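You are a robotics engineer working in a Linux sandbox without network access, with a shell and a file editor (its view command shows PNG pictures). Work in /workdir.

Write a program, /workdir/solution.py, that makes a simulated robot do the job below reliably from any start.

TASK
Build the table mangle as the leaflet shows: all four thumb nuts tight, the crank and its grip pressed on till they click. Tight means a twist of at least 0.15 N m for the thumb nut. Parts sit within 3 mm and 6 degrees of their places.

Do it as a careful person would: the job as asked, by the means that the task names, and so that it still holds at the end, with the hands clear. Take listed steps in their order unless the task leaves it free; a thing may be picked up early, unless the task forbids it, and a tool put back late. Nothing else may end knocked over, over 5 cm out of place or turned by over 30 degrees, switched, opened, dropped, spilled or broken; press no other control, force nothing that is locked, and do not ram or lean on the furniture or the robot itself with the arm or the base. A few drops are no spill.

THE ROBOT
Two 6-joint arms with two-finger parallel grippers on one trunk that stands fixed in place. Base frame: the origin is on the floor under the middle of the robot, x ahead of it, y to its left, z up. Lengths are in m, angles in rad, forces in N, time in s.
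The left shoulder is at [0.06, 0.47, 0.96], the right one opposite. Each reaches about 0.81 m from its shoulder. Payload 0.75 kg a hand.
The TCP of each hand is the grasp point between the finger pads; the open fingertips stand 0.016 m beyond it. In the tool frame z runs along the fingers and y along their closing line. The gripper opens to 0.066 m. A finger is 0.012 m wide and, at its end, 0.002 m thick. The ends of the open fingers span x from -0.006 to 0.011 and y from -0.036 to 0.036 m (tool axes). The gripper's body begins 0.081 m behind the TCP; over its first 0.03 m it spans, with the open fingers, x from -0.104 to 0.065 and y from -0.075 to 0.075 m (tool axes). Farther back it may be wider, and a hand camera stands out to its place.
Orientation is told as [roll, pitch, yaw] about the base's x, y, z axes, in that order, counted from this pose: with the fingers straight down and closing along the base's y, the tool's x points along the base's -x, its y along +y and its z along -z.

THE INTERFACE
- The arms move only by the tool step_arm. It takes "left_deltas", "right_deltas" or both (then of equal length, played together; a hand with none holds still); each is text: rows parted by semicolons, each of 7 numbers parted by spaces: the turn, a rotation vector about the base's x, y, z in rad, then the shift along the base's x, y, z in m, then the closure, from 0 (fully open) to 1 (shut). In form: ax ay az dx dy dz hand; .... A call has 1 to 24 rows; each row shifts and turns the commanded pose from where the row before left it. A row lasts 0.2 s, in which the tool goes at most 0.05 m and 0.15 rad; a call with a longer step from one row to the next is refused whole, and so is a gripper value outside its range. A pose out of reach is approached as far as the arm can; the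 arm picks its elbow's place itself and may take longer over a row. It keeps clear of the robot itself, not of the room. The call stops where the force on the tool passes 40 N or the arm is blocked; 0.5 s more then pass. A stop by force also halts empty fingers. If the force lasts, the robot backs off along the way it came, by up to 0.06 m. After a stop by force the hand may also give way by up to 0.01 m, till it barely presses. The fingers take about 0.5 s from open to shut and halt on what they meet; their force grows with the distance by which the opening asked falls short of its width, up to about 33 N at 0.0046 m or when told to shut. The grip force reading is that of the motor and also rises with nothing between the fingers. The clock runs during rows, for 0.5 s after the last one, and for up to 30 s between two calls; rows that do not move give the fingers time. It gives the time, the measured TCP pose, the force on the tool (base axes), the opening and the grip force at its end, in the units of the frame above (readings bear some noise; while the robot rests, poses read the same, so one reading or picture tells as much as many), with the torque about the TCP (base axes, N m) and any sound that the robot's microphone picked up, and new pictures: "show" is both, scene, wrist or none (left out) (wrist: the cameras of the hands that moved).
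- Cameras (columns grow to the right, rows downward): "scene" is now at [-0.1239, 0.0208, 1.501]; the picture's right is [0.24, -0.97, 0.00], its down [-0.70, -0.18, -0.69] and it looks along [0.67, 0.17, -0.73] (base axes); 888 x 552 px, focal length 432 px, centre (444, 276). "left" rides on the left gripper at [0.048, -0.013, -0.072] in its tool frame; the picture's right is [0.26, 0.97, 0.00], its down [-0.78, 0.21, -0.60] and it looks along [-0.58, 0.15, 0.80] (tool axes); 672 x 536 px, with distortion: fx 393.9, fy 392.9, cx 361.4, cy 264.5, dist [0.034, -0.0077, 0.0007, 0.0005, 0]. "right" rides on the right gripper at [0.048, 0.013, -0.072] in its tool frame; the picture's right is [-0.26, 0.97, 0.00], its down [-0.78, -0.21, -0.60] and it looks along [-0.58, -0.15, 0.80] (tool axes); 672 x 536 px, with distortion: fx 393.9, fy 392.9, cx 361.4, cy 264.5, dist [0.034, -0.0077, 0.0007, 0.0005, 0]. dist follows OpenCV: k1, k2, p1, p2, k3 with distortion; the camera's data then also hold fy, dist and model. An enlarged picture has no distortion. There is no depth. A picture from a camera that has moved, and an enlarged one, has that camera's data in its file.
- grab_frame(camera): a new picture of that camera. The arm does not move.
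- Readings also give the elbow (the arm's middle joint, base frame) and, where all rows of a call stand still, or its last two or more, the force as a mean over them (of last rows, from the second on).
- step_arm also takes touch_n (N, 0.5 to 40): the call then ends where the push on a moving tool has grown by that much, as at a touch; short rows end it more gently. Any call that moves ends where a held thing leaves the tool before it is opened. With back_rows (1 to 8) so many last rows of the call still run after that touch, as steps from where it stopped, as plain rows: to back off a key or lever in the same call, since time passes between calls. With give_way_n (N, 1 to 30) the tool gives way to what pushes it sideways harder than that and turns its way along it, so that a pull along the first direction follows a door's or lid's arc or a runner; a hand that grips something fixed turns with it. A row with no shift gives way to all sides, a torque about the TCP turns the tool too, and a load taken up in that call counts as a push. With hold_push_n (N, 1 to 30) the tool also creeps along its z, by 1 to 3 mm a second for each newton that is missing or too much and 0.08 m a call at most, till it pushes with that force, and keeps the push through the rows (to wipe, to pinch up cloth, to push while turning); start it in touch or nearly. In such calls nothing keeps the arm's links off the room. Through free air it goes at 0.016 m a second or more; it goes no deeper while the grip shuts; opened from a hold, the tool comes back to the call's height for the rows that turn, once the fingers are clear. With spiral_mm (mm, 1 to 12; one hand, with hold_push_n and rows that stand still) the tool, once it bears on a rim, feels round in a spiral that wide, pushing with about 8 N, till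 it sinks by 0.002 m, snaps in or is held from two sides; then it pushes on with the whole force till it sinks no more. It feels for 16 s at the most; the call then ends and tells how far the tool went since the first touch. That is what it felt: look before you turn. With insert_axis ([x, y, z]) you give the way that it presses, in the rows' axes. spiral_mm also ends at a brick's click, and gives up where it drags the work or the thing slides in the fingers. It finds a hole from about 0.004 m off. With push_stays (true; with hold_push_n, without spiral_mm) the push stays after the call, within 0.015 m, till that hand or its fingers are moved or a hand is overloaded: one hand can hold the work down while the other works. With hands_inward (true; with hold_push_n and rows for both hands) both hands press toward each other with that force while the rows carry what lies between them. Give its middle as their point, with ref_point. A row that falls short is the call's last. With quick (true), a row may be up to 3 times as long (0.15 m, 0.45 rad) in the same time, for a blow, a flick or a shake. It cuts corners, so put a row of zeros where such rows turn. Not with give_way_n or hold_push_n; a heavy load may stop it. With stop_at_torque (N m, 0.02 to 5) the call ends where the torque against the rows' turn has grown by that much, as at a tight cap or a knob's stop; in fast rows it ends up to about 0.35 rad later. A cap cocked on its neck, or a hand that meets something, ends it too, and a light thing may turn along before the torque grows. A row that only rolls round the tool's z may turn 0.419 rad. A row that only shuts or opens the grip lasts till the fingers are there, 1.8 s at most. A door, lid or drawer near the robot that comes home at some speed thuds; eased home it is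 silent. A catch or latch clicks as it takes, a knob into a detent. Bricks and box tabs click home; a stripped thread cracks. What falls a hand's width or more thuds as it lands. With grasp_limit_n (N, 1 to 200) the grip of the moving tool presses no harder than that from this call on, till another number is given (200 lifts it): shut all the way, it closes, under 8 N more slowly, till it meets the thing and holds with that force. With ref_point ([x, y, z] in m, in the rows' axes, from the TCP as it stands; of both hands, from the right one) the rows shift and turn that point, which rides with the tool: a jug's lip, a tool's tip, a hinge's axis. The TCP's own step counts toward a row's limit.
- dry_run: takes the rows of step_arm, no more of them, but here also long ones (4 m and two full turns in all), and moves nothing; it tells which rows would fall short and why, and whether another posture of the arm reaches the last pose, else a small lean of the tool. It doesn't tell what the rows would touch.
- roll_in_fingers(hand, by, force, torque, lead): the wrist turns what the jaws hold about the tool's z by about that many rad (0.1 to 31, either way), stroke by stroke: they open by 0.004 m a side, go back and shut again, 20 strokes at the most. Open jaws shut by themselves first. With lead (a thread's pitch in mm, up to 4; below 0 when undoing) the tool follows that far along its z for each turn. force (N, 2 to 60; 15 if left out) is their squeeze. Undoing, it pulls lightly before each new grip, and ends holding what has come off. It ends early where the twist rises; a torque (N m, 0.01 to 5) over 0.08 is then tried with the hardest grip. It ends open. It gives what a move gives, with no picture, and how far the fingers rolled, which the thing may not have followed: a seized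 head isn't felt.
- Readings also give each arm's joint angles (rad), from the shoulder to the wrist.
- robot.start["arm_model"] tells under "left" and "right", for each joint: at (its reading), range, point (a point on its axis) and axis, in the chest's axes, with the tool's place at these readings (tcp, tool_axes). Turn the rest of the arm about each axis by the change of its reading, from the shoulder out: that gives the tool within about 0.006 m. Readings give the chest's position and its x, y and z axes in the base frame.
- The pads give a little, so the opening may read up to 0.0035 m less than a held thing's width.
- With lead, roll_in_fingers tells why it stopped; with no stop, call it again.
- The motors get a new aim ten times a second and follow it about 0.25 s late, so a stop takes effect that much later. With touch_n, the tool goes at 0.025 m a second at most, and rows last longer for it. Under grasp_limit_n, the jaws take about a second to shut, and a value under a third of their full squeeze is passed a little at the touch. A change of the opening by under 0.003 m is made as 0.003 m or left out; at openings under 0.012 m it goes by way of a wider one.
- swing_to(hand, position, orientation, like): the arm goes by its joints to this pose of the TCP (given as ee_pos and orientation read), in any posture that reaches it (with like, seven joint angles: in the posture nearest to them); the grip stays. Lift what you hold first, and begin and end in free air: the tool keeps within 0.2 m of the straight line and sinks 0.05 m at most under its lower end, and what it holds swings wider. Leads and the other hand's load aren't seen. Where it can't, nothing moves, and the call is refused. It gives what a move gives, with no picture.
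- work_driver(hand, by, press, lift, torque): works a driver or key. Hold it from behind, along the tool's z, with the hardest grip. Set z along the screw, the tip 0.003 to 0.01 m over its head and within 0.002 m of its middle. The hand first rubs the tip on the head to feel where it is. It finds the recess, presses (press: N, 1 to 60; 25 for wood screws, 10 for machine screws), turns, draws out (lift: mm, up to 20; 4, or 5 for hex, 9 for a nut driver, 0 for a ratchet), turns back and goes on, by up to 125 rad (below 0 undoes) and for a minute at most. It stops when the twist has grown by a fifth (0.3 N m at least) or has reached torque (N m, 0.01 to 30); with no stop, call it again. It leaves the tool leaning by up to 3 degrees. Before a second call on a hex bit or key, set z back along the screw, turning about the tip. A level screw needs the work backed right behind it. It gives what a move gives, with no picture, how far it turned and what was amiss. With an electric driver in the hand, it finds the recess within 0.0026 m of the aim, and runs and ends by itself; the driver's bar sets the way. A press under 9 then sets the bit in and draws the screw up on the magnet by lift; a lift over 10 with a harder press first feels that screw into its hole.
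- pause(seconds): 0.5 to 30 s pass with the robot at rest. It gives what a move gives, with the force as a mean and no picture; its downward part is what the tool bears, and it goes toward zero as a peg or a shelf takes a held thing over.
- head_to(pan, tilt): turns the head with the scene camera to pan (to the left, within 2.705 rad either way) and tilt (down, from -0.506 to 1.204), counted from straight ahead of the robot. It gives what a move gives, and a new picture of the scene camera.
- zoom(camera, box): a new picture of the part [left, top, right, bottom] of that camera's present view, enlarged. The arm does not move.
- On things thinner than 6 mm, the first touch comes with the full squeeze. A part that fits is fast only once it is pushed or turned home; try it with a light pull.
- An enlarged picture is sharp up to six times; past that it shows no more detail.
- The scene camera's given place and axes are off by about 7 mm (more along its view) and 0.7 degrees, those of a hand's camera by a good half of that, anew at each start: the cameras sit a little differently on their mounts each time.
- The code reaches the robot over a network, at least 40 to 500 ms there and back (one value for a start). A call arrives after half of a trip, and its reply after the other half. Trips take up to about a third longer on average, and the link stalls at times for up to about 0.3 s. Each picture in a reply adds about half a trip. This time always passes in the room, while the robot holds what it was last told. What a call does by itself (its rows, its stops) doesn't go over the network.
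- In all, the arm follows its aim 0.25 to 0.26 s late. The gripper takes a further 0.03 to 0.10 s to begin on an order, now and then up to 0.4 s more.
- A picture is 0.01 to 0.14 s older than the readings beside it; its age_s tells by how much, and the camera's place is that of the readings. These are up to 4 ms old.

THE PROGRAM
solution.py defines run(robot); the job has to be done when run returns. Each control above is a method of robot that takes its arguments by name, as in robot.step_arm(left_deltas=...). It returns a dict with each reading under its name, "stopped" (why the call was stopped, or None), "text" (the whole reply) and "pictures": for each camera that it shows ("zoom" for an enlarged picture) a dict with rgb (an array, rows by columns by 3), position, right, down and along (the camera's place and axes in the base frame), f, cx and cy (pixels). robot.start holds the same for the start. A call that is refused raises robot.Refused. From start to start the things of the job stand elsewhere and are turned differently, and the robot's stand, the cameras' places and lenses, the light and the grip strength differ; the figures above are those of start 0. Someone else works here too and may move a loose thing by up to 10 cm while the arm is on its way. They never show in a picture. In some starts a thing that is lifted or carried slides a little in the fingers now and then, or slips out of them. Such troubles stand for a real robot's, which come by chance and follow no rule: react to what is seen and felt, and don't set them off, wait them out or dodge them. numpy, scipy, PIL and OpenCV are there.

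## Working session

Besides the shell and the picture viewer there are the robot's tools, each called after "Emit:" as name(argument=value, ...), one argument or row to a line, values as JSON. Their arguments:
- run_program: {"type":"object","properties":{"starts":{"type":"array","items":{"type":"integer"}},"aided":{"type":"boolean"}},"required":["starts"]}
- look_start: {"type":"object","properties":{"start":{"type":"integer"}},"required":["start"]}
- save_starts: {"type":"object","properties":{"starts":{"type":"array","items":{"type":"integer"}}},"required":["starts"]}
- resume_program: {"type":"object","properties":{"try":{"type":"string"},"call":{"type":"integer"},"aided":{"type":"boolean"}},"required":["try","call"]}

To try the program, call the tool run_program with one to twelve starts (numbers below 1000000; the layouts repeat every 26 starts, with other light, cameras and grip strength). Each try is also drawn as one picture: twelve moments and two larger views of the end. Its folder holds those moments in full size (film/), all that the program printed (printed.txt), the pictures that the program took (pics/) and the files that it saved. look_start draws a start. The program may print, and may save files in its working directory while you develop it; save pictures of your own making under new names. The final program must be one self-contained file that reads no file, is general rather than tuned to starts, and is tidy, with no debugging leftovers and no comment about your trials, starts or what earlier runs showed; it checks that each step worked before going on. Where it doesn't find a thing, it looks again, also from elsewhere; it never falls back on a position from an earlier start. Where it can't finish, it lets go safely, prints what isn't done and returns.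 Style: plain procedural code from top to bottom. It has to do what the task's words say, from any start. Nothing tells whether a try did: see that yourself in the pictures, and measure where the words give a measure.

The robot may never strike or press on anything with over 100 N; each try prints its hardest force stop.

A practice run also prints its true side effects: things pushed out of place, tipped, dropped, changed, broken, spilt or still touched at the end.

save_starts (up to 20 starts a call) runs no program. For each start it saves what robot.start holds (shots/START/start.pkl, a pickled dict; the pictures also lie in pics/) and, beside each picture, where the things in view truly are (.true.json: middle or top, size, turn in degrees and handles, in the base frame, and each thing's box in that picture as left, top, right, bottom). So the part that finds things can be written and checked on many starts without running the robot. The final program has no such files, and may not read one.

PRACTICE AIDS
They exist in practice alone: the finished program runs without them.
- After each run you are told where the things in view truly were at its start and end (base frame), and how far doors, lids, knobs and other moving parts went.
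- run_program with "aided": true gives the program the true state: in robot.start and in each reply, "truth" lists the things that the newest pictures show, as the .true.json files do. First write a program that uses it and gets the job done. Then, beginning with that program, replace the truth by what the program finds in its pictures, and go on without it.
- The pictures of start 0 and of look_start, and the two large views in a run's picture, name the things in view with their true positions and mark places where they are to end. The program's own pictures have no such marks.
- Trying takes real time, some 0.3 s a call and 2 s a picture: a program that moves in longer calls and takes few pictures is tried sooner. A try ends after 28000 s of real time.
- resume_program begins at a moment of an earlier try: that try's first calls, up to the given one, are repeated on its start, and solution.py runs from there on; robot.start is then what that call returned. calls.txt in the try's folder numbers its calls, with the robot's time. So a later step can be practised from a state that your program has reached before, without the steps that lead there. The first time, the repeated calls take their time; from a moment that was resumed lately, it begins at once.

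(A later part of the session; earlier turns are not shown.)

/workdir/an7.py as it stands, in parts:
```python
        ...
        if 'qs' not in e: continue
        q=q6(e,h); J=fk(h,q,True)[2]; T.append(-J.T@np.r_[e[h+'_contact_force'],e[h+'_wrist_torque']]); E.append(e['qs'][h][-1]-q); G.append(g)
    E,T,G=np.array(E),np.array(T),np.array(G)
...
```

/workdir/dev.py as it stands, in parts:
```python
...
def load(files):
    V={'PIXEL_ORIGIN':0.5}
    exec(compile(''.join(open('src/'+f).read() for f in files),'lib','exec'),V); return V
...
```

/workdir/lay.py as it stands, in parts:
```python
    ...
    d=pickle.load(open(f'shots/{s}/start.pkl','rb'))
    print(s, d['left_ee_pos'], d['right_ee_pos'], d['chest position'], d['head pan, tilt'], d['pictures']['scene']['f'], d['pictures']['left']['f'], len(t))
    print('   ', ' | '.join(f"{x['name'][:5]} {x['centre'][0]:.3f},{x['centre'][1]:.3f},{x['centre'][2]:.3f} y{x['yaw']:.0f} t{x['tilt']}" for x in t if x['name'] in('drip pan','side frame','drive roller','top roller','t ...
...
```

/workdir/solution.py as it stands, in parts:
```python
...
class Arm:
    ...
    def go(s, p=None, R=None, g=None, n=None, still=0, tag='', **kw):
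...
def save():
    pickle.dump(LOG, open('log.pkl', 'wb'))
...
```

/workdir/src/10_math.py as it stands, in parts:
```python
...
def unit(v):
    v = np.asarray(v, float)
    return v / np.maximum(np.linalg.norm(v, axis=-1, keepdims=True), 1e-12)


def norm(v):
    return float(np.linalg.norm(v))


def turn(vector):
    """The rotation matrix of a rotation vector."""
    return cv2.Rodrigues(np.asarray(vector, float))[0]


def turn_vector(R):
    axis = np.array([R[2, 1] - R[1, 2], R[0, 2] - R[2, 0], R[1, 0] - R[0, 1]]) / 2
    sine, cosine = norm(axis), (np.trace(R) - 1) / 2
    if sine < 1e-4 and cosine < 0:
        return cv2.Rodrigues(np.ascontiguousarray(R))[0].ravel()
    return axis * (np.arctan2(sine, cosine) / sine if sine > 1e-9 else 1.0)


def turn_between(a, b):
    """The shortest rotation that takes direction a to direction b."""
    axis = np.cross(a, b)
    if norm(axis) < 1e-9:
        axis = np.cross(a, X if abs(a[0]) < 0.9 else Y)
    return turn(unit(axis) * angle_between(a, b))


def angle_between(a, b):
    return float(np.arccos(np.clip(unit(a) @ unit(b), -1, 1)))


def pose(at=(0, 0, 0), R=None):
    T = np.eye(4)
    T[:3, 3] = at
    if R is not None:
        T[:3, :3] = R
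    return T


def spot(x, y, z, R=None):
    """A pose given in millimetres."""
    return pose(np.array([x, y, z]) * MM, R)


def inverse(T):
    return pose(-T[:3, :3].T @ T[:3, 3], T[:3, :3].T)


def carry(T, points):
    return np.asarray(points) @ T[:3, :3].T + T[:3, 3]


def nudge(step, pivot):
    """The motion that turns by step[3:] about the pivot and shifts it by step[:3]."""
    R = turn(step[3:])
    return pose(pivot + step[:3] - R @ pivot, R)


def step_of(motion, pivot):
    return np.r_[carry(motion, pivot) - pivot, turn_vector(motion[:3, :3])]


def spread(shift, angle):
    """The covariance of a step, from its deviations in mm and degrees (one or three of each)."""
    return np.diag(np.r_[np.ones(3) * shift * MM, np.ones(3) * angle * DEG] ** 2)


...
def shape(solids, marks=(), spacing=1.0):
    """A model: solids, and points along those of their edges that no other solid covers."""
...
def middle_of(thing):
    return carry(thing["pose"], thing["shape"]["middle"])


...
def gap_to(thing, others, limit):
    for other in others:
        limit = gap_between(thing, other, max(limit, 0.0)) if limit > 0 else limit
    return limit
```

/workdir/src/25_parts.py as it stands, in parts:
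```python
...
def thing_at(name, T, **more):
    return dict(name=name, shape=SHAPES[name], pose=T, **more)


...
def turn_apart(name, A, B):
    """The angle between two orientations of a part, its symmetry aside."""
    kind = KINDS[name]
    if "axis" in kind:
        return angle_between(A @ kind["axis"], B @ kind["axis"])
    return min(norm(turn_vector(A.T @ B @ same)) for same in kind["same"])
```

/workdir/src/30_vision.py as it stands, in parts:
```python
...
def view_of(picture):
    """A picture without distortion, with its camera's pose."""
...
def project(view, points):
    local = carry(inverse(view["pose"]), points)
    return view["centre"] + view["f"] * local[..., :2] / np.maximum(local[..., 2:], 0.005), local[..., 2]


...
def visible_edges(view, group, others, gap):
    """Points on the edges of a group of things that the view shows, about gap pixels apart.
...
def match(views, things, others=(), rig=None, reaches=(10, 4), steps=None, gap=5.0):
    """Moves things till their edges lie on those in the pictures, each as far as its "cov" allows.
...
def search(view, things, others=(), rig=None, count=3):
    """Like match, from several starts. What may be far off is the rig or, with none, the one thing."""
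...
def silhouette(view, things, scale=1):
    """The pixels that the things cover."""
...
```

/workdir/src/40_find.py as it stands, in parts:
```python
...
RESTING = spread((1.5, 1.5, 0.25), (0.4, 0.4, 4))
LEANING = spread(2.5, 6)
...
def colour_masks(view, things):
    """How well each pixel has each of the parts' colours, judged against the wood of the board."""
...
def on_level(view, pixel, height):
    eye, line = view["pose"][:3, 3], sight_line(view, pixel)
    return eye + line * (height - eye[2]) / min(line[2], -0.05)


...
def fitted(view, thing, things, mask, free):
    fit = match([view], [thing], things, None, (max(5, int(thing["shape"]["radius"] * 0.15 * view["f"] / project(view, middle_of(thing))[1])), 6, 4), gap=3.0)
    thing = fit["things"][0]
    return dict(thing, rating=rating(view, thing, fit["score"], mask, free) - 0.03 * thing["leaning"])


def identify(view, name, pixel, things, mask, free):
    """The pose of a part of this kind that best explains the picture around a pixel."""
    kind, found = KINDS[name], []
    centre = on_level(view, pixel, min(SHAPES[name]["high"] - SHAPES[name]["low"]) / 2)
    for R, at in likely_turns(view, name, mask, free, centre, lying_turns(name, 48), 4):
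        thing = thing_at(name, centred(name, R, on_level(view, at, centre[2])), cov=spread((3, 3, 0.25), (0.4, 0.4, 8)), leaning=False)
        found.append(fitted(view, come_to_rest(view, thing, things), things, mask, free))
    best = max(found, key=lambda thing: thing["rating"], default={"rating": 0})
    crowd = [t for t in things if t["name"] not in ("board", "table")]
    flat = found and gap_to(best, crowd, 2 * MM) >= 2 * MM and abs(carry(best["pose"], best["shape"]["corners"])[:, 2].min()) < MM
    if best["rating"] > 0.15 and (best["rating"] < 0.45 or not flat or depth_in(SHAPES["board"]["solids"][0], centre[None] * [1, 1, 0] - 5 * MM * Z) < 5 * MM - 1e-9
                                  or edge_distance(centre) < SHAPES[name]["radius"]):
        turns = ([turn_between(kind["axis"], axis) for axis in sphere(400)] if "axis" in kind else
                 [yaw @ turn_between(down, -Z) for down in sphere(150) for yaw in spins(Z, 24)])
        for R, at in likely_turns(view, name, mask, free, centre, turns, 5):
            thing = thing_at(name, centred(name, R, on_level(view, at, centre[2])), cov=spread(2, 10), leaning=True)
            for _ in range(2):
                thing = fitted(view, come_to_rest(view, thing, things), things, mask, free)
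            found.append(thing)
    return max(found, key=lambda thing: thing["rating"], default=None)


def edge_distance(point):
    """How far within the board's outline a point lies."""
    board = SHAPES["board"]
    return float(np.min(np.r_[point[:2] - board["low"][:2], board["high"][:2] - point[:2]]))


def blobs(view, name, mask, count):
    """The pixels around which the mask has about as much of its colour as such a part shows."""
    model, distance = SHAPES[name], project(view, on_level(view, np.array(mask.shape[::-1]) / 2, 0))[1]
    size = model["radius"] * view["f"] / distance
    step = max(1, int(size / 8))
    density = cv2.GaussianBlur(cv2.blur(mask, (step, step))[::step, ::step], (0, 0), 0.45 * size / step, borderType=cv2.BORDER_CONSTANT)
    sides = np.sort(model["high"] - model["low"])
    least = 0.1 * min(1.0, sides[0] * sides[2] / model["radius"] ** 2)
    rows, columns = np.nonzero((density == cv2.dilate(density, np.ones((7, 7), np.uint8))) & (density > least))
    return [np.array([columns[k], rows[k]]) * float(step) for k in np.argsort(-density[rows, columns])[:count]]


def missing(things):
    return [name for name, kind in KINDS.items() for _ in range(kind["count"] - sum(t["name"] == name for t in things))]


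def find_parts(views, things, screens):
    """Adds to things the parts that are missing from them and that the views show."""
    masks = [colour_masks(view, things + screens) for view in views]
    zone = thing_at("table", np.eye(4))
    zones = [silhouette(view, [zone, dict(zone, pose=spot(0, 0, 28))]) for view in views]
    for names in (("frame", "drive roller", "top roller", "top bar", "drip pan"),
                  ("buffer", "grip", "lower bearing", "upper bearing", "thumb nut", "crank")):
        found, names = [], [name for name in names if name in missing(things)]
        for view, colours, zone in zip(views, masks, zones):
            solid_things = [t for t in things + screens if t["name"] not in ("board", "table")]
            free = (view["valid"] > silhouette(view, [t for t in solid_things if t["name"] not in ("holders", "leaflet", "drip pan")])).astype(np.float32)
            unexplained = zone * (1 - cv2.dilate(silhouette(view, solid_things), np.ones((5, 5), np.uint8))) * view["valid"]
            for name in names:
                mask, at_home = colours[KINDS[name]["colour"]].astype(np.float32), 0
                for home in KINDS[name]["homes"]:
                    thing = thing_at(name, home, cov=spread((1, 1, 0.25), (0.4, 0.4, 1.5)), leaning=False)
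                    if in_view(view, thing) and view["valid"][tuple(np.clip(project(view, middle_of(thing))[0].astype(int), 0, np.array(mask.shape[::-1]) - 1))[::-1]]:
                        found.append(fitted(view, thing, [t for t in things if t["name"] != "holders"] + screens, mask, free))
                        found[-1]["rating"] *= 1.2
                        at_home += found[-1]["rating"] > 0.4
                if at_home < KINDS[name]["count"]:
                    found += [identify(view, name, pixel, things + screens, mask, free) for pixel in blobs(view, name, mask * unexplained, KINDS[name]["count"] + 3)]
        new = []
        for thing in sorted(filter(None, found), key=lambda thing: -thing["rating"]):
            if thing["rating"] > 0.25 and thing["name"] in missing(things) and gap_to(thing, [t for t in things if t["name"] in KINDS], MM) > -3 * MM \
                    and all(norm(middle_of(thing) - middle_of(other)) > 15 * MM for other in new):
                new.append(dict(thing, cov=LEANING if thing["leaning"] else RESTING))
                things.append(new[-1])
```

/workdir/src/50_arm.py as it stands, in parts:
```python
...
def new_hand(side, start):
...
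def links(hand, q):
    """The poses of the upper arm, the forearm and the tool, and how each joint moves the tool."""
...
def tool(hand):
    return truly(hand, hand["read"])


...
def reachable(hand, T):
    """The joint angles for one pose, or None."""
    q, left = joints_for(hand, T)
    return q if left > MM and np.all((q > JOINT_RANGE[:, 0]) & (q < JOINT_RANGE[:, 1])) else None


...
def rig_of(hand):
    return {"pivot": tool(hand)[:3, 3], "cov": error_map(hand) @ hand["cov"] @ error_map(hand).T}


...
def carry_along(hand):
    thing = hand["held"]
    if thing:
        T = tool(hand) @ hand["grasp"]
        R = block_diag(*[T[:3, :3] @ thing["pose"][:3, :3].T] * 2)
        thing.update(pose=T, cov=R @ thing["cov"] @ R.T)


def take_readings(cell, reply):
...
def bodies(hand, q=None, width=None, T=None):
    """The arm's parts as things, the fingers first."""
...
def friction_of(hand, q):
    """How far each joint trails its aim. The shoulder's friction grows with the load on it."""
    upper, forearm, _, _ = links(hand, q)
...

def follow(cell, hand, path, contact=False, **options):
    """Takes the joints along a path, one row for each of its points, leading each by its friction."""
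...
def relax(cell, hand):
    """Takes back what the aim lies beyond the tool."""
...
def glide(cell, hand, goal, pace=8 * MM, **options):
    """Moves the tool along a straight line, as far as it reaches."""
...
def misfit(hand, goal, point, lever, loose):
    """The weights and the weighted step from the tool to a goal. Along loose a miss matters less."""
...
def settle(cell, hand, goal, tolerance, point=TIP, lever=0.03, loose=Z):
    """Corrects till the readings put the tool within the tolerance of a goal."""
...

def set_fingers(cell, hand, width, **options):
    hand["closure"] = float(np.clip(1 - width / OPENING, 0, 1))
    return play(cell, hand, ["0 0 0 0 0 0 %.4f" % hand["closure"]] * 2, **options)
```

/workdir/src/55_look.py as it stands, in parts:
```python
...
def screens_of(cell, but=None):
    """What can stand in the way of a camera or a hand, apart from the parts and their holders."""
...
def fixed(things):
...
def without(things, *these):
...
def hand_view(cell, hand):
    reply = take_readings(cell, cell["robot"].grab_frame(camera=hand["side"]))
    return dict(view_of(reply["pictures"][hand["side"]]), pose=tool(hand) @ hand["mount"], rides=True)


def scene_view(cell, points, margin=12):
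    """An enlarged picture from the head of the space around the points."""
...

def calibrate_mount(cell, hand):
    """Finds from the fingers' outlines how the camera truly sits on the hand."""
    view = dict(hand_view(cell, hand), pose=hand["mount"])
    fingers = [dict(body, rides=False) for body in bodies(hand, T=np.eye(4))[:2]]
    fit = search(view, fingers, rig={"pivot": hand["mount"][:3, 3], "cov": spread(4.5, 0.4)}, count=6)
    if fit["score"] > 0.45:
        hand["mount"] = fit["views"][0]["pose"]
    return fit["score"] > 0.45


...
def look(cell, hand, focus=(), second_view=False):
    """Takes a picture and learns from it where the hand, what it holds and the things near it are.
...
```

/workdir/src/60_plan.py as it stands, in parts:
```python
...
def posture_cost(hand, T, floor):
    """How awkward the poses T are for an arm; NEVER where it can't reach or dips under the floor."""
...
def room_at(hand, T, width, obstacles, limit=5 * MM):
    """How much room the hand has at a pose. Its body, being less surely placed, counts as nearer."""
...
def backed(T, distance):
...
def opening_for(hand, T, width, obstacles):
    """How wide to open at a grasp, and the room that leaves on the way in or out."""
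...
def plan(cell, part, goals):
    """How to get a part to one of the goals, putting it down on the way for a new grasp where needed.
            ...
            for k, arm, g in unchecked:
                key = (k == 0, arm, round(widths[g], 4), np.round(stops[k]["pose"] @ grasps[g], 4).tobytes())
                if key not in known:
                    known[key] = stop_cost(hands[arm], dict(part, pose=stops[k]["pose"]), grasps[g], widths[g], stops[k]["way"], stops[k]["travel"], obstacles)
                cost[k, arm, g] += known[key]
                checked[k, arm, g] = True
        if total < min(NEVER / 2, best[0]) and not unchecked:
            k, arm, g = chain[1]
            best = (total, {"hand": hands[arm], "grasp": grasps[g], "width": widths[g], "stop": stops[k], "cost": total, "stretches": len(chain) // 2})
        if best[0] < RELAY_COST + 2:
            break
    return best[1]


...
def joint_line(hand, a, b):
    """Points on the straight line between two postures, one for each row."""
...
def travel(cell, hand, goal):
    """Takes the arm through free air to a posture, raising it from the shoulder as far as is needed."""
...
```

```bash
cd /workdir; cat > src/70_survey.py <<'E'


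# ---------------------------------------------------------------- getting to know the bench

PARKED = {"left": np.array([-1.0, -0.45, 2.0, 0, 1.5, 0]), "right": np.array([-0.15, -0.45, 2.0, 0, 1.5, 0])}
BENCH_HEIGHT = 0.75


def park(cell, hand):
    if np.abs(hand["q"] - PARKED[hand["side"]]).max() > 0.15:
        travel(cell, hand, PARKED[hand["side"]])


def other_hand(cell, hand):
    return cell["hands"]["left" if hand["side"] == "right" else "right"]


def corners_of(x, y, z):
    return np.array([(a, b, c) for a in x for b in y for c in z]) * MM


def find_bench(cell):
    """Finds the board in the head's picture and makes the middle of the base the origin."""
    view = view_of(take_readings(cell, cell["robot"].grab_frame(camera="scene"))["pictures"]["scene"])
    bench = [thing_at(name, np.eye(4)) for name in ("board", "holders", "base")]
    aim, fits = on_level(view, view["centre"], BENCH_HEIGHT), []
    for x in (-0.2, -0.1, 0, 0.1, 0.2):
        for y in (-0.12, 0, 0.12):
            guess = dict(view, pose=pose(-aim - [x, y, 0]) @ view["told"], rides=True)
            fits.append(search(guess, bench, rig={"pivot": guess["pose"][:3, 3], "cov": spread((45, 45, 15), 0.7)}, count=2))
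    fit = max(fits, key=lambda fit: fit["score"] * min(1.0, fit["counts"].sum() / 300))
    if fit["score"] < 0.35:
        return False
    found = fit["views"][0]["pose"]
    cell["origin"] = view["told"][:3, 3] - found[:3, 3]
    cell["scene"] = {"pose": found, "f": view["f"], "centre": view["centre"], "size": view["valid"].shape[::-1], "fix": found @ inverse(view["told"])}
    cell["things"] = bench
    for hand in cell["hands"].values():
        hand["shoulder"] = hand["shoulder"] - cell["origin"]
        hand["read"] = pose(-cell["origin"]) @ hand["read"]
    return True


def board_views(cell):
    """Three enlarged pictures of the board, with both arms out of the way."""
    for hand in cell["hands"].values():
        park(cell, hand)
    views = [dict(scene_view(cell, corners_of((-245, 125), y, (0, 30))), rides=True) for y in ((120, 395), (-140, 200), (-395, -120))]
    fit = match(views, fixed(cell["things"]), screens_of(cell), {"pivot": views[0]["pose"][:3, 3], "cov": spread(5, 0.4)}, (10, 6, 4))
    cell["scene"].update(pose=fit["lift"] @ cell["scene"]["pose"], fix=fit["lift"] @ cell["scene"]["fix"])
    return [dict(view, rides=False) for view in fit["views"]]


def survey(cell):
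    """Looks over the board from the head, forgets the loose parts that are gone and finds those that are missing."""
    views = board_views(cell)
    for thing in [thing for thing in cell["things"] if thing["name"] in KINDS and not thing.get("mounted") and not thing.get("rides")]:
        fit = match(views, [thing], without(cell["things"], thing) + screens_of(cell), None, (4,), gap=3.0)
        if fit["counts"][0] > 40 and fit["score"] < 0.25:
            cell["things"] = without(cell["things"], thing)
    for _ in range(2):
        find_parts(views, cell["things"], screens_of(cell))


def viewpoint(cell, hand, point, distance, spin=0.0):
    """A posture from which the hand's camera looks at a point, or None."""
    obstacles, camera, options = cell["things"] + screens_of(cell, hand), hand["mount"], []
    outward = unit((point - hand["shoulder"]) * [1, 1, 0])
    for lean in np.arange(-20, 61, 10) * DEG:
        for roll in spin + np.arange(-30, 31, 15) * DEG:
            R = turn(np.cross(outward, Z) * lean) @ turn_between(X, outward) @ FINGERS_DOWN @ turn(roll * Z)
            T = pose(point - R @ (camera[:3, 3] + distance * camera[:3, 2]), R)
            options.append((float(posture_cost(hand, T, 0)) + abs(roll - spin) + 2 * angle_between(R @ camera[:3, 2], -Z) ** 2, T))
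    for cost, T in sorted(options, key=lambda option: option[0]):
        if cost < NEVER and room_at(hand, T, hand["width"], obstacles, 0.03) >= 0.03:
            return reachable(hand, T)
    return None


def scout(cell, hand, point, distance=0.33, spin=0.0):
    """Looks at a place with a hand's camera and takes note of missing parts there."""
    q = viewpoint(cell, hand, point, distance, spin)
    if q is not None:
        park(cell, other_hand(cell, hand))
        travel(cell, hand, q)
        hand["calibrated"] = hand.get("calibrated") or calibrate_mount(cell, hand)
        view = look(cell, hand)
        if view and missing(cell["things"]):
            find_parts([view], cell["things"], screens_of(cell, hand) + bodies(hand, T=tool(hand))[:2])


def search_bench(cell, name):
    """Looks for a part from the head, then with the hands all over the bench."""
    survey(cell)
    for x, y in ((60, 300), (60, -300), (-150, 290), (-150, -290), (0, 0), (-170, 0), (190, 300), (190, -300)):
        point = np.array([x, y, 0]) * MM
        for spin in (0, 1.2, -1.2):
            if not loose_parts(cell, name):
                scout(cell, min(cell["hands"].values(), key=lambda hand: norm(point - hand["shoulder"])), point, 0.3, spin)


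def loose_parts(cell, name):
    return [thing for thing in cell["things"] if thing["name"] == name and not thing.get("mounted")]


def set_up(robot):
    """Finds the bench and the parts, and lets both hands learn where they truly are."""
    cell = {"robot": robot, "origin": np.zeros(3), "chest": np.array(robot.start["chest position"]), "things": [], "mounted": {},
            "hands": {side: new_hand(side, robot.start) for side in ("left", "right")}}
    for side, hand in cell["hands"].items():
        raised = hand["q"] - [0, 0.2, 0, 0, 0, 0]
        follow(cell, hand, joint_line(hand, hand["q"], raised) + joint_line(hand, raised, PARKED[side]))
    pan, tilt = robot.start["head pan, tilt"]
    for turn_by, nod in ((0, 0), (0.15, 0.1), (-0.15, 0.1), (0, -0.15)):
        if turn_by or nod:
            robot.head_to(pan=pan + turn_by, tilt=min(tilt + nod, 1.2))
        if find_bench(cell):
            survey(cell)
            for side, y in (("right", -0.25), ("left", 0.27)):
                for x, spin in ((-0.12, 0), (0.02, 1.2), (0.02, -1.2)):
                    scout(cell, cell["hands"][side], np.array([x, y, 0]), spin=spin)
            return cell
    return None
E
cat > src/80_handle.py <<'E'


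# ---------------------------------------------------------------- taking and leaving parts

def obstacles_for(cell, hand):
    return without(cell["things"], hand["held"]) + screens_of(cell)[:3]


def forget(cell, part):
    cell["things"] = without(cell["things"], part)


def confirm(cell, hand, part):
    """Looks at a loose part from close by. False if it doesn't lie as it was thought to."""
    before = part["pose"]
    part["cov"] = LEANING if part["leaning"] else RESTING
    view = look(cell, hand, [part])
    if view is None:
        return False
    others = without(cell["things"], part) + screens_of(cell, hand)
    fingers = bodies(hand, T=tool(hand))[:2]
    if part["shape"]["radius"] < 0.05:
        mask = colour_masks(view, others + fingers)[KINDS[part["name"]]["colour"]].astype(np.float32)
        free = (view["valid"] > silhouette(view, fingers)).astype(np.float32)
        now = fitted(view, part, others + fingers, mask, free)
        rival = identify(view, part["name"], project(view, middle_of(part))[0], others + fingers, mask, free, now["rating"] < 0.45)
        if rival and rival["rating"] > max(0.3, now["rating"] + 0.04) and gap_to(rival, [t for t in others if t["name"] in KINDS], MM) > -3 * MM:
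            part.update(pose=rival["pose"], leaning=rival["leaning"], score=1.0, cov=LEANING if rival["leaning"] else RESTING)
        elif now["rating"] < 0.2:
            part["score"] = 0.0
    if part["score"] < 0.3:
        forget(cell, part)
        find_parts([view], cell["things"], screens_of(cell, hand) + fingers)
        return False
    return norm(middle_of(part) - carry(before, part["shape"]["middle"])) < 8 * MM and norm(turn_vector(part["pose"][:3, :3] @ before[:3, :3].T)) < 12 * DEG


def pinched(hand, part, grasp):
    """The part's pose in the tool's frame once the fingers have centred and squared it."""
    T = inverse(tool(hand)) @ part["pose"]
    middle, line, axis = carry(T @ grasp, TIP), T[:3, :3] @ grasp[:3, 1], T[:3, :3] @ KINDS[part["name"]].get("axis", grasp[:3, 1])
    squared = turn_between(axis, unit(axis * [1, 0, 1])) if abs(axis[1]) < 0.5 else turn_between(line, Y)
    return nudge(np.r_[0, -middle[1], 0, turn_vector(squared)], middle) @ T


def holds(hand):
    return hand["width"] > max(0.6 * hand["pinch"] - 2 * MM, 0.4 * MM) or hand["pinch"] < 4 * MM


def let_go(cell, hand, width):
    part = hand["held"]
    relax(cell, hand)
    if part:
        hand["held"], part["rides"] = None, False
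    set_fingers(cell, hand, width)


def withdraw(cell, hand, distance=HOVER):
    glide(cell, hand, backed(tool(hand), 12 * MM), 5 * MM)
    glide(cell, hand, backed(tool(hand), distance - 12 * MM), 12 * MM)


def pick(cell, part, route):
    """Takes a part as the route says and lifts it. False if that didn't work."""
    hand, grasp, width = route["hand"], route["grasp"], route["width"]
    park(cell, other_hand(cell, hand))
    set_fingers(cell, hand, OPENING)
    for _ in range(2):
        q = reachable(hand, backed(part["pose"] @ grasp, HOVER))
        if q is None or not travel(cell, hand, q):
            return False
        if norm(rig_of(hand)["cov"].diagonal()[:3]) < (9 * MM) ** 2:
            break
        look(cell, hand)
    if not confirm(cell, hand, part):
        return False
    opening, room = opening_for(hand, part["pose"] @ grasp, width, obstacles_for(cell, hand))
    if room < 0.5 * MM:
        return False
    set_fingers(cell, hand, opening)
    for distance in (16 * MM, 0):
        glide(cell, hand, backed(part["pose"] @ grasp, distance), 6 * MM)
        for _ in range(3):
            if not look(cell, hand, [part]) or part["score"] < 0.25 and part["count"] > 30:
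                withdraw(cell, hand, HOVER - distance)
                return False
            goal, loose = backed(part["pose"] @ grasp, distance), tool(hand)[:3, 2] if distance else tool(hand)[:3, 1] * 0.5
            miss = norm(misfit(hand, goal, TIP, 0.02, loose)[1])
            if miss > 1.0 * MM:
                settle(cell, hand, goal, 0.8 * MM, TIP, 0.02, loose)
            if miss < 3 * MM:
                break
    hand.update(pinch=width, grasp=pinched(hand, part, grasp))
    set_fingers(cell, hand, 0.0)
    if not holds(hand) or hand["width"] > width + 3 * MM:
        part.setdefault("failed", []).append((grasp, list(cell["hands"]).index(hand["side"])))
        let_go(cell, hand, opening)
        withdraw(cell, hand)
        return False
    R = block_diag(*[tool(hand)[:3, :3]] * 2)
    hand["held"] = part
    part.update(rides=True, failed=[], leaning=False, cov=R @ spread((1.2, 0.5, 1.2), (2.5, 3, 1.5)) @ R.T)
    carry_along(hand)
    glide(cell, hand, pose(HOVER * Z) @ tool(hand), 6 * MM)
    return still_held(cell, hand)


def still_held(cell, hand, focus=(), second_view=False):
    """Looks at what the hand holds. If it has slipped out, the hand opens and the part counts as missing."""
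    part = hand["held"]
    if holds(hand):
        look(cell, hand, focus, second_view)
        if holds(hand) and (hand["pinch"] > 4 * MM or part.get("score", 1) > 0.25):
            return True
    hand["held"] = None
    forget(cell, part)
    set_fingers(cell, hand, min(OPENING, hand["pinch"] + 10 * MM))
    return False


def put_down(cell, hand, rest):
    """Leaves the held part at a resting pose."""
    part = hand["held"]

    def target(height):
        return pose(height * Z) @ rest @ inverse(hand["grasp"])

    q = reachable(hand, target(HOVER))
    if q is None or not travel(cell, hand, q) or not still_held(cell, hand):
        return
    glide(cell, hand, target(8 * MM))
    if not still_held(cell, hand):
        return
    settle(cell, hand, target(5 * MM), 1.5 * MM)
    glide(cell, hand, target(-1.5 * MM), 3 * MM, contact=True)
    opening = opening_for(hand, tool(hand), hand["pinch"], obstacles_for(cell, hand))[0]
    let_go(cell, hand, opening)
    part.update(pose=pose((middle_of(part) - carry(rest, part["shape"]["middle"])) * [1, 1, 0]) @ rest, cov=RESTING)
    withdraw(cell, hand)
E
cat > src/85_mount.py <<'E'


# ---------------------------------------------------------------- the leaflet's steps

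# The part, the side (and the stud) it goes to, how far it slides in (mm), and what guides it.
STEPS = (
    [("drip pan", 0, 20, [])]
    + [("frame", side, 20, []) for side in BOTH]
    + [("lower bearing", side, 107, [("frame", side)]) for side in BOTH]
    + [(name, 0, depth, [("frame", -1), ("frame", 1)]) for name, depth in (("drive roller", 89), ("top roller", 49))]
    + [("upper bearing", side, 42, [("frame", side)]) for side in BOTH]
    + [("buffer", side, 19, [("frame", side), ("upper bearing", side)]) for side in BOTH]
    + [("top bar", 0, 15, [("frame", -1), ("frame", 1)])]
    + [("thumb nut", (side, stud), 7.2, [("frame", side), ("top bar", 0)]) for side, stud in ((1, -1), (-1, -1), (-1, 1), (1, 1))]
    + [("crank", 0, 20, [("drive roller", 0)]), ("grip", 0, 24.3, [("crank", 0)])])
HEIGHTS = {"lower bearing": 36, "drive roller": 59.9, "top roller": 99.9, "upper bearing": 101.1, "buffer": 123.9, "top bar": 143}
PLAY = spread((0.5, 0.5, 0.2), 0.4)


def seat_of(cell, step):
    """Where a step's part belongs, going by the parts that guide it, and the way out of that seat."""
    name, place, _, guides = step
    poses = [cell["mounted"][guide]["pose"] for guide in guides]
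    if name in ("drip pan", "frame"):
        return spot(0, 95 * place, 16.2), Z
    if name == "thumb nut":
        return poses[0] @ spot(24 * place[1], 0, 150.8), poses[0][:3, 2]
    if name == "crank":
        axis = poses[0][:3, 1]
        return pose(carry(poses[0], -113 * MM * Y), turn_between(Y, axis)), -axis
    if name == "grip":
        return poses[0] @ spot(0, -21.7, -51.7), -poses[0][:3, 1]
    if place:
        return poses[0] @ spot(0, 0, HEIGHTS[name]), poses[0][:3, 2]
    right, left = (carry(T, 145 * MM * Z) for T in poses)
    return pose((right + left) / 2 * [1, 1, 0] + (16.2 + HEIGHTS[name]) * MM * Z, turn_between(Y, unit((left - right) * [1, 1, 0]))), Z


def goals_of(cell, step):
    """The poses in which a step's part may be let go."""
    name, _, depth, _ = step
    seat, way = seat_of(cell, step)
    turns = KINDS[name]["same"] + ([turn(np.pi * Z) @ R for R in KINDS[name]["same"]] if name == "top roller" else [])
    return [{"pose": pose(way * short * MM) @ seat @ pose(R=R), "way": way, "travel": (depth - short + 25) * MM, "cost": 0.04 * short,
             "short": short * MM, "turn": pose(R=R)} for R in turns for short in ((36, 44, 54, 0) if name == "lower bearing" else (0,))]


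def height_over(cell, step, part):
    seat, way = seat_of(cell, step)
    return (part["pose"][:3, 3] - seat[:3, 3]) @ way


def aim_for(cell, hand, step, goal, height):
    """The tool's pose that puts the held part so high over its seat."""
    seat, way = seat_of(cell, step)
    return pose(way * height) @ seat @ goal["turn"] @ inverse(hand["grasp"])


def line_up(cell, hand, step, goal):
    """Brings the held part to just outside its seat's mouth, in line with it."""
    part, depth, guides = hand["held"], step[2] * MM, [cell["mounted"][guide] for guide in step[3]]
    lever = np.clip(part["shape"]["radius"], 0.03, 0.1)
    for height, tolerance in ((depth + 12 * MM, 4 * MM), (depth + 3 * MM, 0.6 * MM)):
        glide(cell, hand, aim_for(cell, hand, step, goal, height), 6 * MM)
        for attempt in range(7):
            if not still_held(cell, hand, guides):
                return False
            target, mouth, way = aim_for(cell, hand, step, goal, height), hand["grasp"][:3, 3], seat_of(cell, step)[1]
            if norm(misfit(hand, target, mouth, lever, way)[1]) < tolerance + attempt * 0.12 * MM + 0.004 * lever:
                break
            settle(cell, hand, target, 0.8 * tolerance + 0.003 * lever, mouth, lever, way)
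    return True


def slide_in(cell, hand, step, goal):
    """Slides the held part from its seat's mouth to where it is to be let go. False if it catches."""
    part, depth, guides = hand["held"], step[2] * MM, [cell["mounted"][guide] for guide in step[3]]
    stages = [depth - 6 * MM] + ([goal["short"] + 26 * MM] if depth - goal["short"] > 45 * MM else []) + [goal["short"] - 1.5 * MM]
    for height in stages:
        for push in (0, 3 * MM, 6 * MM):
            glide(cell, hand, aim_for(cell, hand, step, goal, height - push), 2.5 * MM if height > depth - 7 * MM else 5 * MM, contact=True)
            relax(cell, hand)
            if not still_held(cell, hand, guides):
                return False
            if height_over(cell, step, part) < height + 2.7 * MM:
                break
        else:
            return False
    return True


def seated(cell, step, part):
    seat, name = seat_of(cell, step)[0], step[0]
    turns = [np.eye(3)] + [turn(np.pi * Z)] * (name == "top roller")
    return norm(middle_of(part) - carry(seat, part["shape"]["middle"])) < 2.8 * MM + 2 * MM * (name == "drip pan") \
        and min(turn_apart(name, part["pose"][:3, :3], seat[:3, :3] @ R) for R in turns) < 5 * DEG


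def fit_part(cell, hand, step, goal):
    """Puts the held part into its seat, lets go and checks how it sits."""
    part, guides = hand["held"], [cell["mounted"][guide] for guide in step[3]]
    for guide in guides:
        guide["cov"] = PLAY
    q = reachable(hand, aim_for(cell, hand, step, goal, (step[2] + 25) * MM))
    if q is None or not travel(cell, hand, q) or not still_held(cell, hand, guides):
        return False
    for _ in range(3):
        if not line_up(cell, hand, step, goal):
            return False
        if slide_in(cell, hand, step, goal):
            break
        if not hand["held"]:
            return False
        glide(cell, hand, pose(seat_of(cell, step)[1] * ((step[2] + 12) * MM - height_over(cell, step, part))) @ tool(hand), 5 * MM)
        if not still_held(cell, hand, guides):
            return False
    else:
        return False
    let_go(cell, hand, opening_for(hand, tool(hand), hand["pinch"], obstacles_for(cell, hand))[0])
    seat, way = seat_of(cell, step)
    play_ = (part["pose"] @ inverse(goal["turn"]) @ inverse(seat))
    part.update(pose=play_ @ seat if step[0] == "drip pan" else seat, cov=spread(0.8, 0.8) + np.pad(np.outer(way, way), (0, 3)) * (2 * MM) ** 2)
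    withdraw(cell, hand)
    look(cell, hand, [part])
    if seated(cell, step, part):
        part.update(mounted=True, cov=PLAY)
        cell["mounted"][step[:2]] = part
    return seated(cell, step, part)


def do_step(cell, step):
    """Fetches a step's part and mounts it, trying again where something goes amiss."""
    name = step[0]
    for _ in range(14):
        holder = next((hand for hand in cell["hands"].values() if hand["held"]), None)
        if not loose_parts(cell, name):
            search_bench(cell, name)
        parts = [holder["held"]] if holder else sorted(loose_parts(cell, name), key=lambda part: part["leaning"])
        routes = [(route, part) for part in parts for route in [plan(cell, part, goals_of(cell, step))] if route]
        if not routes:
            return False
        route, part = min(routes, key=lambda option: option[0]["cost"] + option[1]["leaning"])
        if not holder:
            pick(cell, part, route)
        elif "turn" not in route["stop"]:
            put_down(cell, holder, route["stop"]["pose"])
        elif fit_part(cell, holder, step, route["stop"]):
            return True
    return False
E
cat > src/99_run.py <<'E'


def run(robot):
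    cell = set_up(robot)
    if cell is None:
        print("Not done: the bench wasn't found, so nothing is mounted.")
        return
    for index, step in enumerate(STEPS):
        if not do_step(cell, step):
            print("Not done:", ", ".join(later[0] for later in STEPS[index:]))
            break
    for hand in cell["hands"].values():
        park(cell, hand)
E
cat > src/devtail.py <<'E'


# ================= DEV ONLY =================
import pickle, time, traceback, copy
from PIL import Image, ImageDraw
np.set_printoptions(precision=1, suppress=True, linewidth=220)
DEV = {"calls": 0, "time": 0, "depth": 0, "moves": [], "n": 0, "last": None, "t0": time.time()}
def dlog(*a):
    with open("log.txt", "a") as f: print("%4d %4.0f %s" % (DEV["calls"], DEV["time"], " " * DEV["depth"]), *a, file=f)
class Counted:
    def __init__(s, robot): s.r, s.start, s.Refused = robot, robot.start, robot.Refused
    def __getattr__(s, name):
        def call(**kw):
            r = getattr(s.r, name)(**kw); DEV["calls"] += 1; DEV["time"] = r.get("time", DEV["time"]); DEV["last"] = r
            if r.get("stopped"): dlog("STOPPED", name, r["stopped"])
            extra = [l for l in r.get("text", "").split("\n") if l and not l.startswith(("time", "left", "right", "chest", "head pan", "stopped"))]
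            if extra and name not in ("grab_frame", "zoom"): dlog("TEXT", name, " | ".join(extra)[:400])
            return r
        return call
def strip(cell):
    shapes = {id(v): k for k, v in SHAPES.items()}
    class P(pickle.Pickler):
        def persistent_id(s, o): return shapes.get(id(o)) if isinstance(o, dict) else "robot" if isinstance(o, Counted) else None
    return P
def dsave(cell, tag, **more):
    with open("ck_%04d_%s.pkl" % (DEV["calls"], tag), "wb") as f: strip(cell)(f).dump(dict(more, cell=cell, calls=DEV["calls"]))
def dload(path, robot=None):
    class U(pickle.Unpickler):
        def persistent_load(s, k): return robot if k == "robot" else SHAPES[k]
    return U(open(path, "rb")).load()
def mm(v): return np.round(np.asarray(v) * 1000, 1)
def pstr(T): return "%s %s" % (mm(T[:3, 3]), np.round(turn_vector(T[:3, :3]) / DEG, 1))
def wrap(name, before=None, after=None):
    inner = globals()[name]
    def outer(*a, **k):
        c = before(*a, **k) if before else None
        DEV["depth"] += 1; t = time.process_time()
        try: r = inner(*a, **k)
        finally: DEV["depth"] -= 1
        if after: after(r, c, time.process_time() - t, *a, **k)
        return r
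    globals()[name] = outer
def draw(view, things, others, name):
    im = Image.fromarray(view["rgb"]); d = ImageDraw.Draw(im); pts, _, _, own = visible_edges(view, things, others, 5.0)
    for (u, v), o in zip(project(view, pts)[0], own): d.point([(u + .5, v + .5), (u + 1.5, v + .5)], fill=(255, 0, 255) if things[o].get("rides") else (0, 255, 255))
    im.save(name, quality=88)
def _look(r, c, t, cell, hand, focus=(), second_view=False):
    if r is None: return dlog("look", hand["side"], "LOST")
    s = step_of(tool(hand) @ inverse(c[0]), c[0][:3, 3]); held = hand["held"]; txt = ""
    if held:
        g = step_of(hand["grasp"] @ inverse(c[1]), carry(c[1], held["shape"]["middle"])); txt = "| held %.2f/%d %s %s" % (held["score"], held["count"], mm(g[:3]), g[3:] / DEG)
    for f, p in zip(focus, c[2]):
        g = step_of(f["pose"] @ inverse(p), middle_of(f)); txt += " | %s %.2f/%d %s %s" % (f["name"][:9], f["score"], f["count"], mm(g[:3]), g[3:] / DEG)
    dlog("look", hand["side"][0], "%.1fs" % t, mm(s[:3]), s[3:] / DEG, txt)
    os.makedirs("ov", exist_ok=True); draw(r, cell["things"] + bodies(hand, T=tool(hand))[:2], screens_of(cell, hand), "ov/%04d.jpg" % DEV["calls"])
wrap("look", lambda cell, hand, focus=(), second_view=False: (tool(hand), hand.get("grasp"), [f["pose"] for f in focus]), _look)
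def _follow(r, c, t, cell, hand, path, contact=False, **k):
    DEV["moves"].append(dict(c, side=hand["side"], path=np.array(path), end=hand["q"].copy(), contact=contact, call=DEV["calls"], read=hand["read"], held=hand["held"] and hand["held"]["name"]))
    A, B = links(hand, path[-1])[2], links(hand, hand["q"])[2]
    if len(path) > 1 or contact: dlog("move", hand["side"][0], len(path), "by", mm(A[:3, 3] - links(hand, c["q"])[2][:3, 3]), "miss", mm(B[:3, 3] - A[:3, 3]), "F", r[hand["side"] + "_contact_force"], "C" * contact)
wrap("follow", lambda cell, hand, *a, **k: dict(q=hand["q"].copy(), aim=hand["aim"].copy(), way=hand["way"].copy(), fr=friction_of(hand, hand["q"])), _follow)
wrap("settle", lambda cell, hand, goal, tol, point=TIP, lever=0.03, loose=Z: (DEV["calls"], misfit(hand, goal, point, lever, loose)[1]), lambda r, c, t, *a, **k: dlog("settle", mm(c[1]), "->", mm(r), "in", DEV["calls"] - c[0]))
wrap("plan", None, lambda r, c, t, cell, part, goals: dlog("plan", part["name"], pstr(part["pose"]), "%.1fs" % t, r and "%s cost %.1f n%d w%.0f z@pick %s z@stop %s %s" % (
    r["hand"]["side"], r["cost"], r["stretches"], r["width"] * 1000, np.round((part["pose"] @ r["grasp"])[:3, 2] * 10), np.round((r["stop"]["pose"] @ r["grasp"])[:3, 2] * 10), "goal" if "turn" in r["stop"] else mm(r["stop"]["pose"][:3, 3]))))
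def _found(r, c, t, views, things, screens):
    for x in things[c:]: dlog("found", x["name"], pstr(x["pose"]), "r%.2f" % x["rating"], "lean" * x["leaning"])
    dlog("find %.1fs missing" % t, missing(things))
wrap("find_parts", lambda v, things, s: len(things), _found)
wrap("set_fingers", None, lambda r, c, t, cell, hand, w, **k: dlog("fingers", mm(w), "->", mm(hand["width"]), r[hand["side"] + "_gripper_force"]))
wrap("calibrate_mount", lambda cell, hand: hand["mount"], lambda r, c, t, cell, hand: dlog("mount", r, pstr(inverse(c) @ hand["mount"])))
for _n in DEV_TRACE:
    wrap(_n, (lambda n: lambda *a, **k: dlog(n.upper()))(_n), (lambda n: lambda r, c, t, *a, **k: dlog(n, "=", r if not isinstance(r, dict) else "dict") if r is not None else None)(_n))
wrap("seated", None, lambda r, c, t, cell, step, part: dlog("seated", r, pstr(part["pose"]), "seat", pstr(seat_of(cell, step)[0])))
def run(robot):
    robot = Counted(robot); first = 0; cell = None
    try:
        if DEV_RESUME:
            ck = dload(DEV_RESUME, robot); cell, first, DEV["calls"] = ck["cell"], ck["index"], ck["calls"]
        else:
            cell = set_up(robot)
        dlog("origin", mm(cell["origin"]))
        if DEV_SCRIPT: return exec(open("/workdir/" + DEV_SCRIPT).read(), dict(globals(), cell=cell, robot=robot))
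        for index in range(first, min(DEV_LAST, len(STEPS))):
            dsave(cell, "s%02d" % index, index=index); DEV["index"] = index; dlog("=== STEP", index, STEPS[index][:2], "real %.0f cpu %.0f" % (time.time() - DEV["t0"], time.process_time()))
            if not do_step(cell, STEPS[index]):
                print("Not done from", index, STEPS[index][:2]); break
        else:
            dsave(cell, "s%02d" % (index + 1), index=index + 1)
            if index + 1 == len(STEPS) and "finish" in globals(): finish(cell)
        if not any(hand["held"] for hand in cell["hands"].values()):
            for hand in cell["hands"].values(): park(cell, hand)
    except Exception as e:
        dlog(traceback.format_exc()); print("CRASH", repr(e)[:200])
    finally:
        dlog("END real %.0f cpu %.0f" % (time.time() - DEV["t0"], time.process_time())); pickle.dump(DEV["moves"], open("moves.pkl", "wb"))
        if cell: dsave(cell, "end", index=DEV.get("index", 0))
E
cat > build.py <<'E'
import sys,glob,os
a=dict(x.split('=') for x in sys.argv[1:] if '=' in x)
s=''.join(open(f).read() for f in sorted(glob.glob('/workdir/src/[0-9][0-9]_*.py')))
if 'final' not in sys.argv:
    r=a.get('resume')
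    if r:
        run,tag=r.split(':'); r=os.path.abspath(sorted(glob.glob(glob.glob(f'/workdir/runs/{run}*')[0]+f'/ck_*{tag}.pkl'))[-1]); print(r)
    tr=[n for n in ("pick","confirm","put_down","fit_part","line_up","slide_in","survey","scout","search_bench","screw_on","press_on","hang_crank") if f'def {n}(' in s]
    s+=f'\nDEV_RESUME={r!r}\nDEV_LAST={int(a.get("last",99))}\nDEV_SCRIPT={a.get("script")!r}\nDEV_TRACE={tr!r}\n'+open('/workdir/src/devtail.py').read()
open(a.get('out','/workdir/solution.py'),'w').write(s); compile(s,'solution.py','exec')
E
python - <<'E'
s=open('src/40_find.py').read()
s=s.replace('def identify(view, name, pixel, things, mask, free):','def identify(view, name, pixel, things, mask, free, thorough=True):')
i=s.index('    crowd = [t for t in things'); j=s.index('        turns = ([turn_between')
s=s[:i]+'''    crowd = [t for t in things if t["name"] not in ("board", "table")]
    may_lean = found and (abs(edge_distance(centre)) < SHAPES[name]["radius"] or gap_to(best, crowd, 2 * MM) < 2 * MM)
    if best["rating"] > 0.15 and (may_lean or thorough and best["rating"] < 0.4) and SHAPES[name]["radius"] < 0.05:
'''+s[j:]
s=s.replace('''    rows, columns = np.nonzero((density == cv2.dilate(density, np.ones((7, 7), np.uint8))) & (density > least))
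    return [np.array([columns[k], rows[k]]) * float(step) for k in np.argsort(-density[rows, columns])[:count]]''','''    rows, columns = np.nonzero((density == cv2.dilate(density, np.ones((7, 7), np.uint8))) & (density > least))
    peaks = [np.array([columns[k], rows[k]]) * float(step) for k in np.argsort(-density[rows, columns])[:count]]
    if model["radius"] > 0.03:
        _, _, boxes, _ = cv2.connectedComponentsWithStats(cv2.morphologyEx((mask > 0.5).astype(np.uint8), cv2.MORPH_CLOSE, np.ones((5, 5), np.uint8)))
        boxes = [box for box in boxes[1:] if 0.9 * size < np.hypot(box[2], box[3]) < 3 * size and box[4] > least * size ** 2]
        peaks = [box[:2] + box[2:4] / 2 for box in boxes[:count]] + peaks[:count - 2]
    return peaks''')
open('src/40_find.py','w').write(s)
E
python build.py last=3 && python -c "import solution"
```

```text
(no output)
```

Emit:
run_program(
  starts=[2],
)

```text
start 2: the program ran to its end; ended at 236 s after 141 calls; force stops 0; side effects: none; picture: runs/012_start2/film.png
truly, at the start (base frame, m): drip pan middle [0.468, -0.025, 0.76], turned -90.0 degrees; side frame middle [0.463, 0.455, 0.829], turned -90.0 degrees; lower bearing middle [0.371, 0.541, 0.761], turned 11.0 degrees; rubber buffer middle [0.386, -0.024, 0.759], turned -44.0 degrees; side frame middle [0.463, 0.53, 0.829], turned -90.0 degrees; lower bearing middle [0.423, 0.495, 0.761], turned -88.0 degrees; upper bearing middle [0.292, 0.488, 0.766], turned -59.0 degrees; rubber buffer middle [0.31, -0.097, 0.759], turned 132.0 degrees; drive roller middle [0.267, 0.19, 0.774], turned 0.0 degrees; top roller middle [0.337, 0.2, 0.774], turned 0.0 degrees; top bar middle [0.378, 0.38, 0.763], turned 0.0 degrees; thumb nut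 middle [0.321, -0.028, 0.757], turned -66.0 degrees; thumb nut middle [0.233, -0.12, 0.757], turned -113.0 degrees; thumb nut middle [0.275, 0.003, 0.757], turned -137.0 degrees; thumb nut middle [0.247, -0.062, 0.757], turned 174.0 degrees; crank middle [0.469, -0.147, 0.773], turned 180.0 degrees
truly, at the end (base frame, m): drip pan middle [0.463, 0.2, 0.779], turned -91.0 degrees; side frame middle [0.458, 0.105, 0.845], turned 90.0 degrees; lower bearing middle [0.371, 0.541, 0.761], turned 11.0 degrees; upper bearing middle [0.549, 0.551, 0.76], turned 18.0 degrees; rubber buffer middle [0.386, -0.024, 0.759], turned -44.0 degrees; side frame middle [0.458, 0.295, 0.845], turned -90.0 degrees; lower bearing middle [0.423, 0.495, 0.761], turned -88.0 degrees; upper bearing middle [0.292, 0.488, 0.766], turned -59.0 degrees; rubber buffer middle [0.31, -0.097, 0.759], turned 132.0 degrees; drive roller middle [0.267, 0.19, 0.774], turned 0.0 degrees; top roller middle [0.337, 0.2, 0.774], turned 0.0 degrees; top bar middle [0.378, 0.38, 0.763], turned 0.0 degrees; thumb nut middle [0.321, -0.028, 0.757], turned -66.0 degrees; thumb nut middle [0.233, -0.12, 0.757], turned -113.0 degrees; thumb nut middle [0.275, 0.003, 0.757], turned -137.0 degrees; thumb nut middle [0.247, -0.062, 0.757], turned 174.0 degrees
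```

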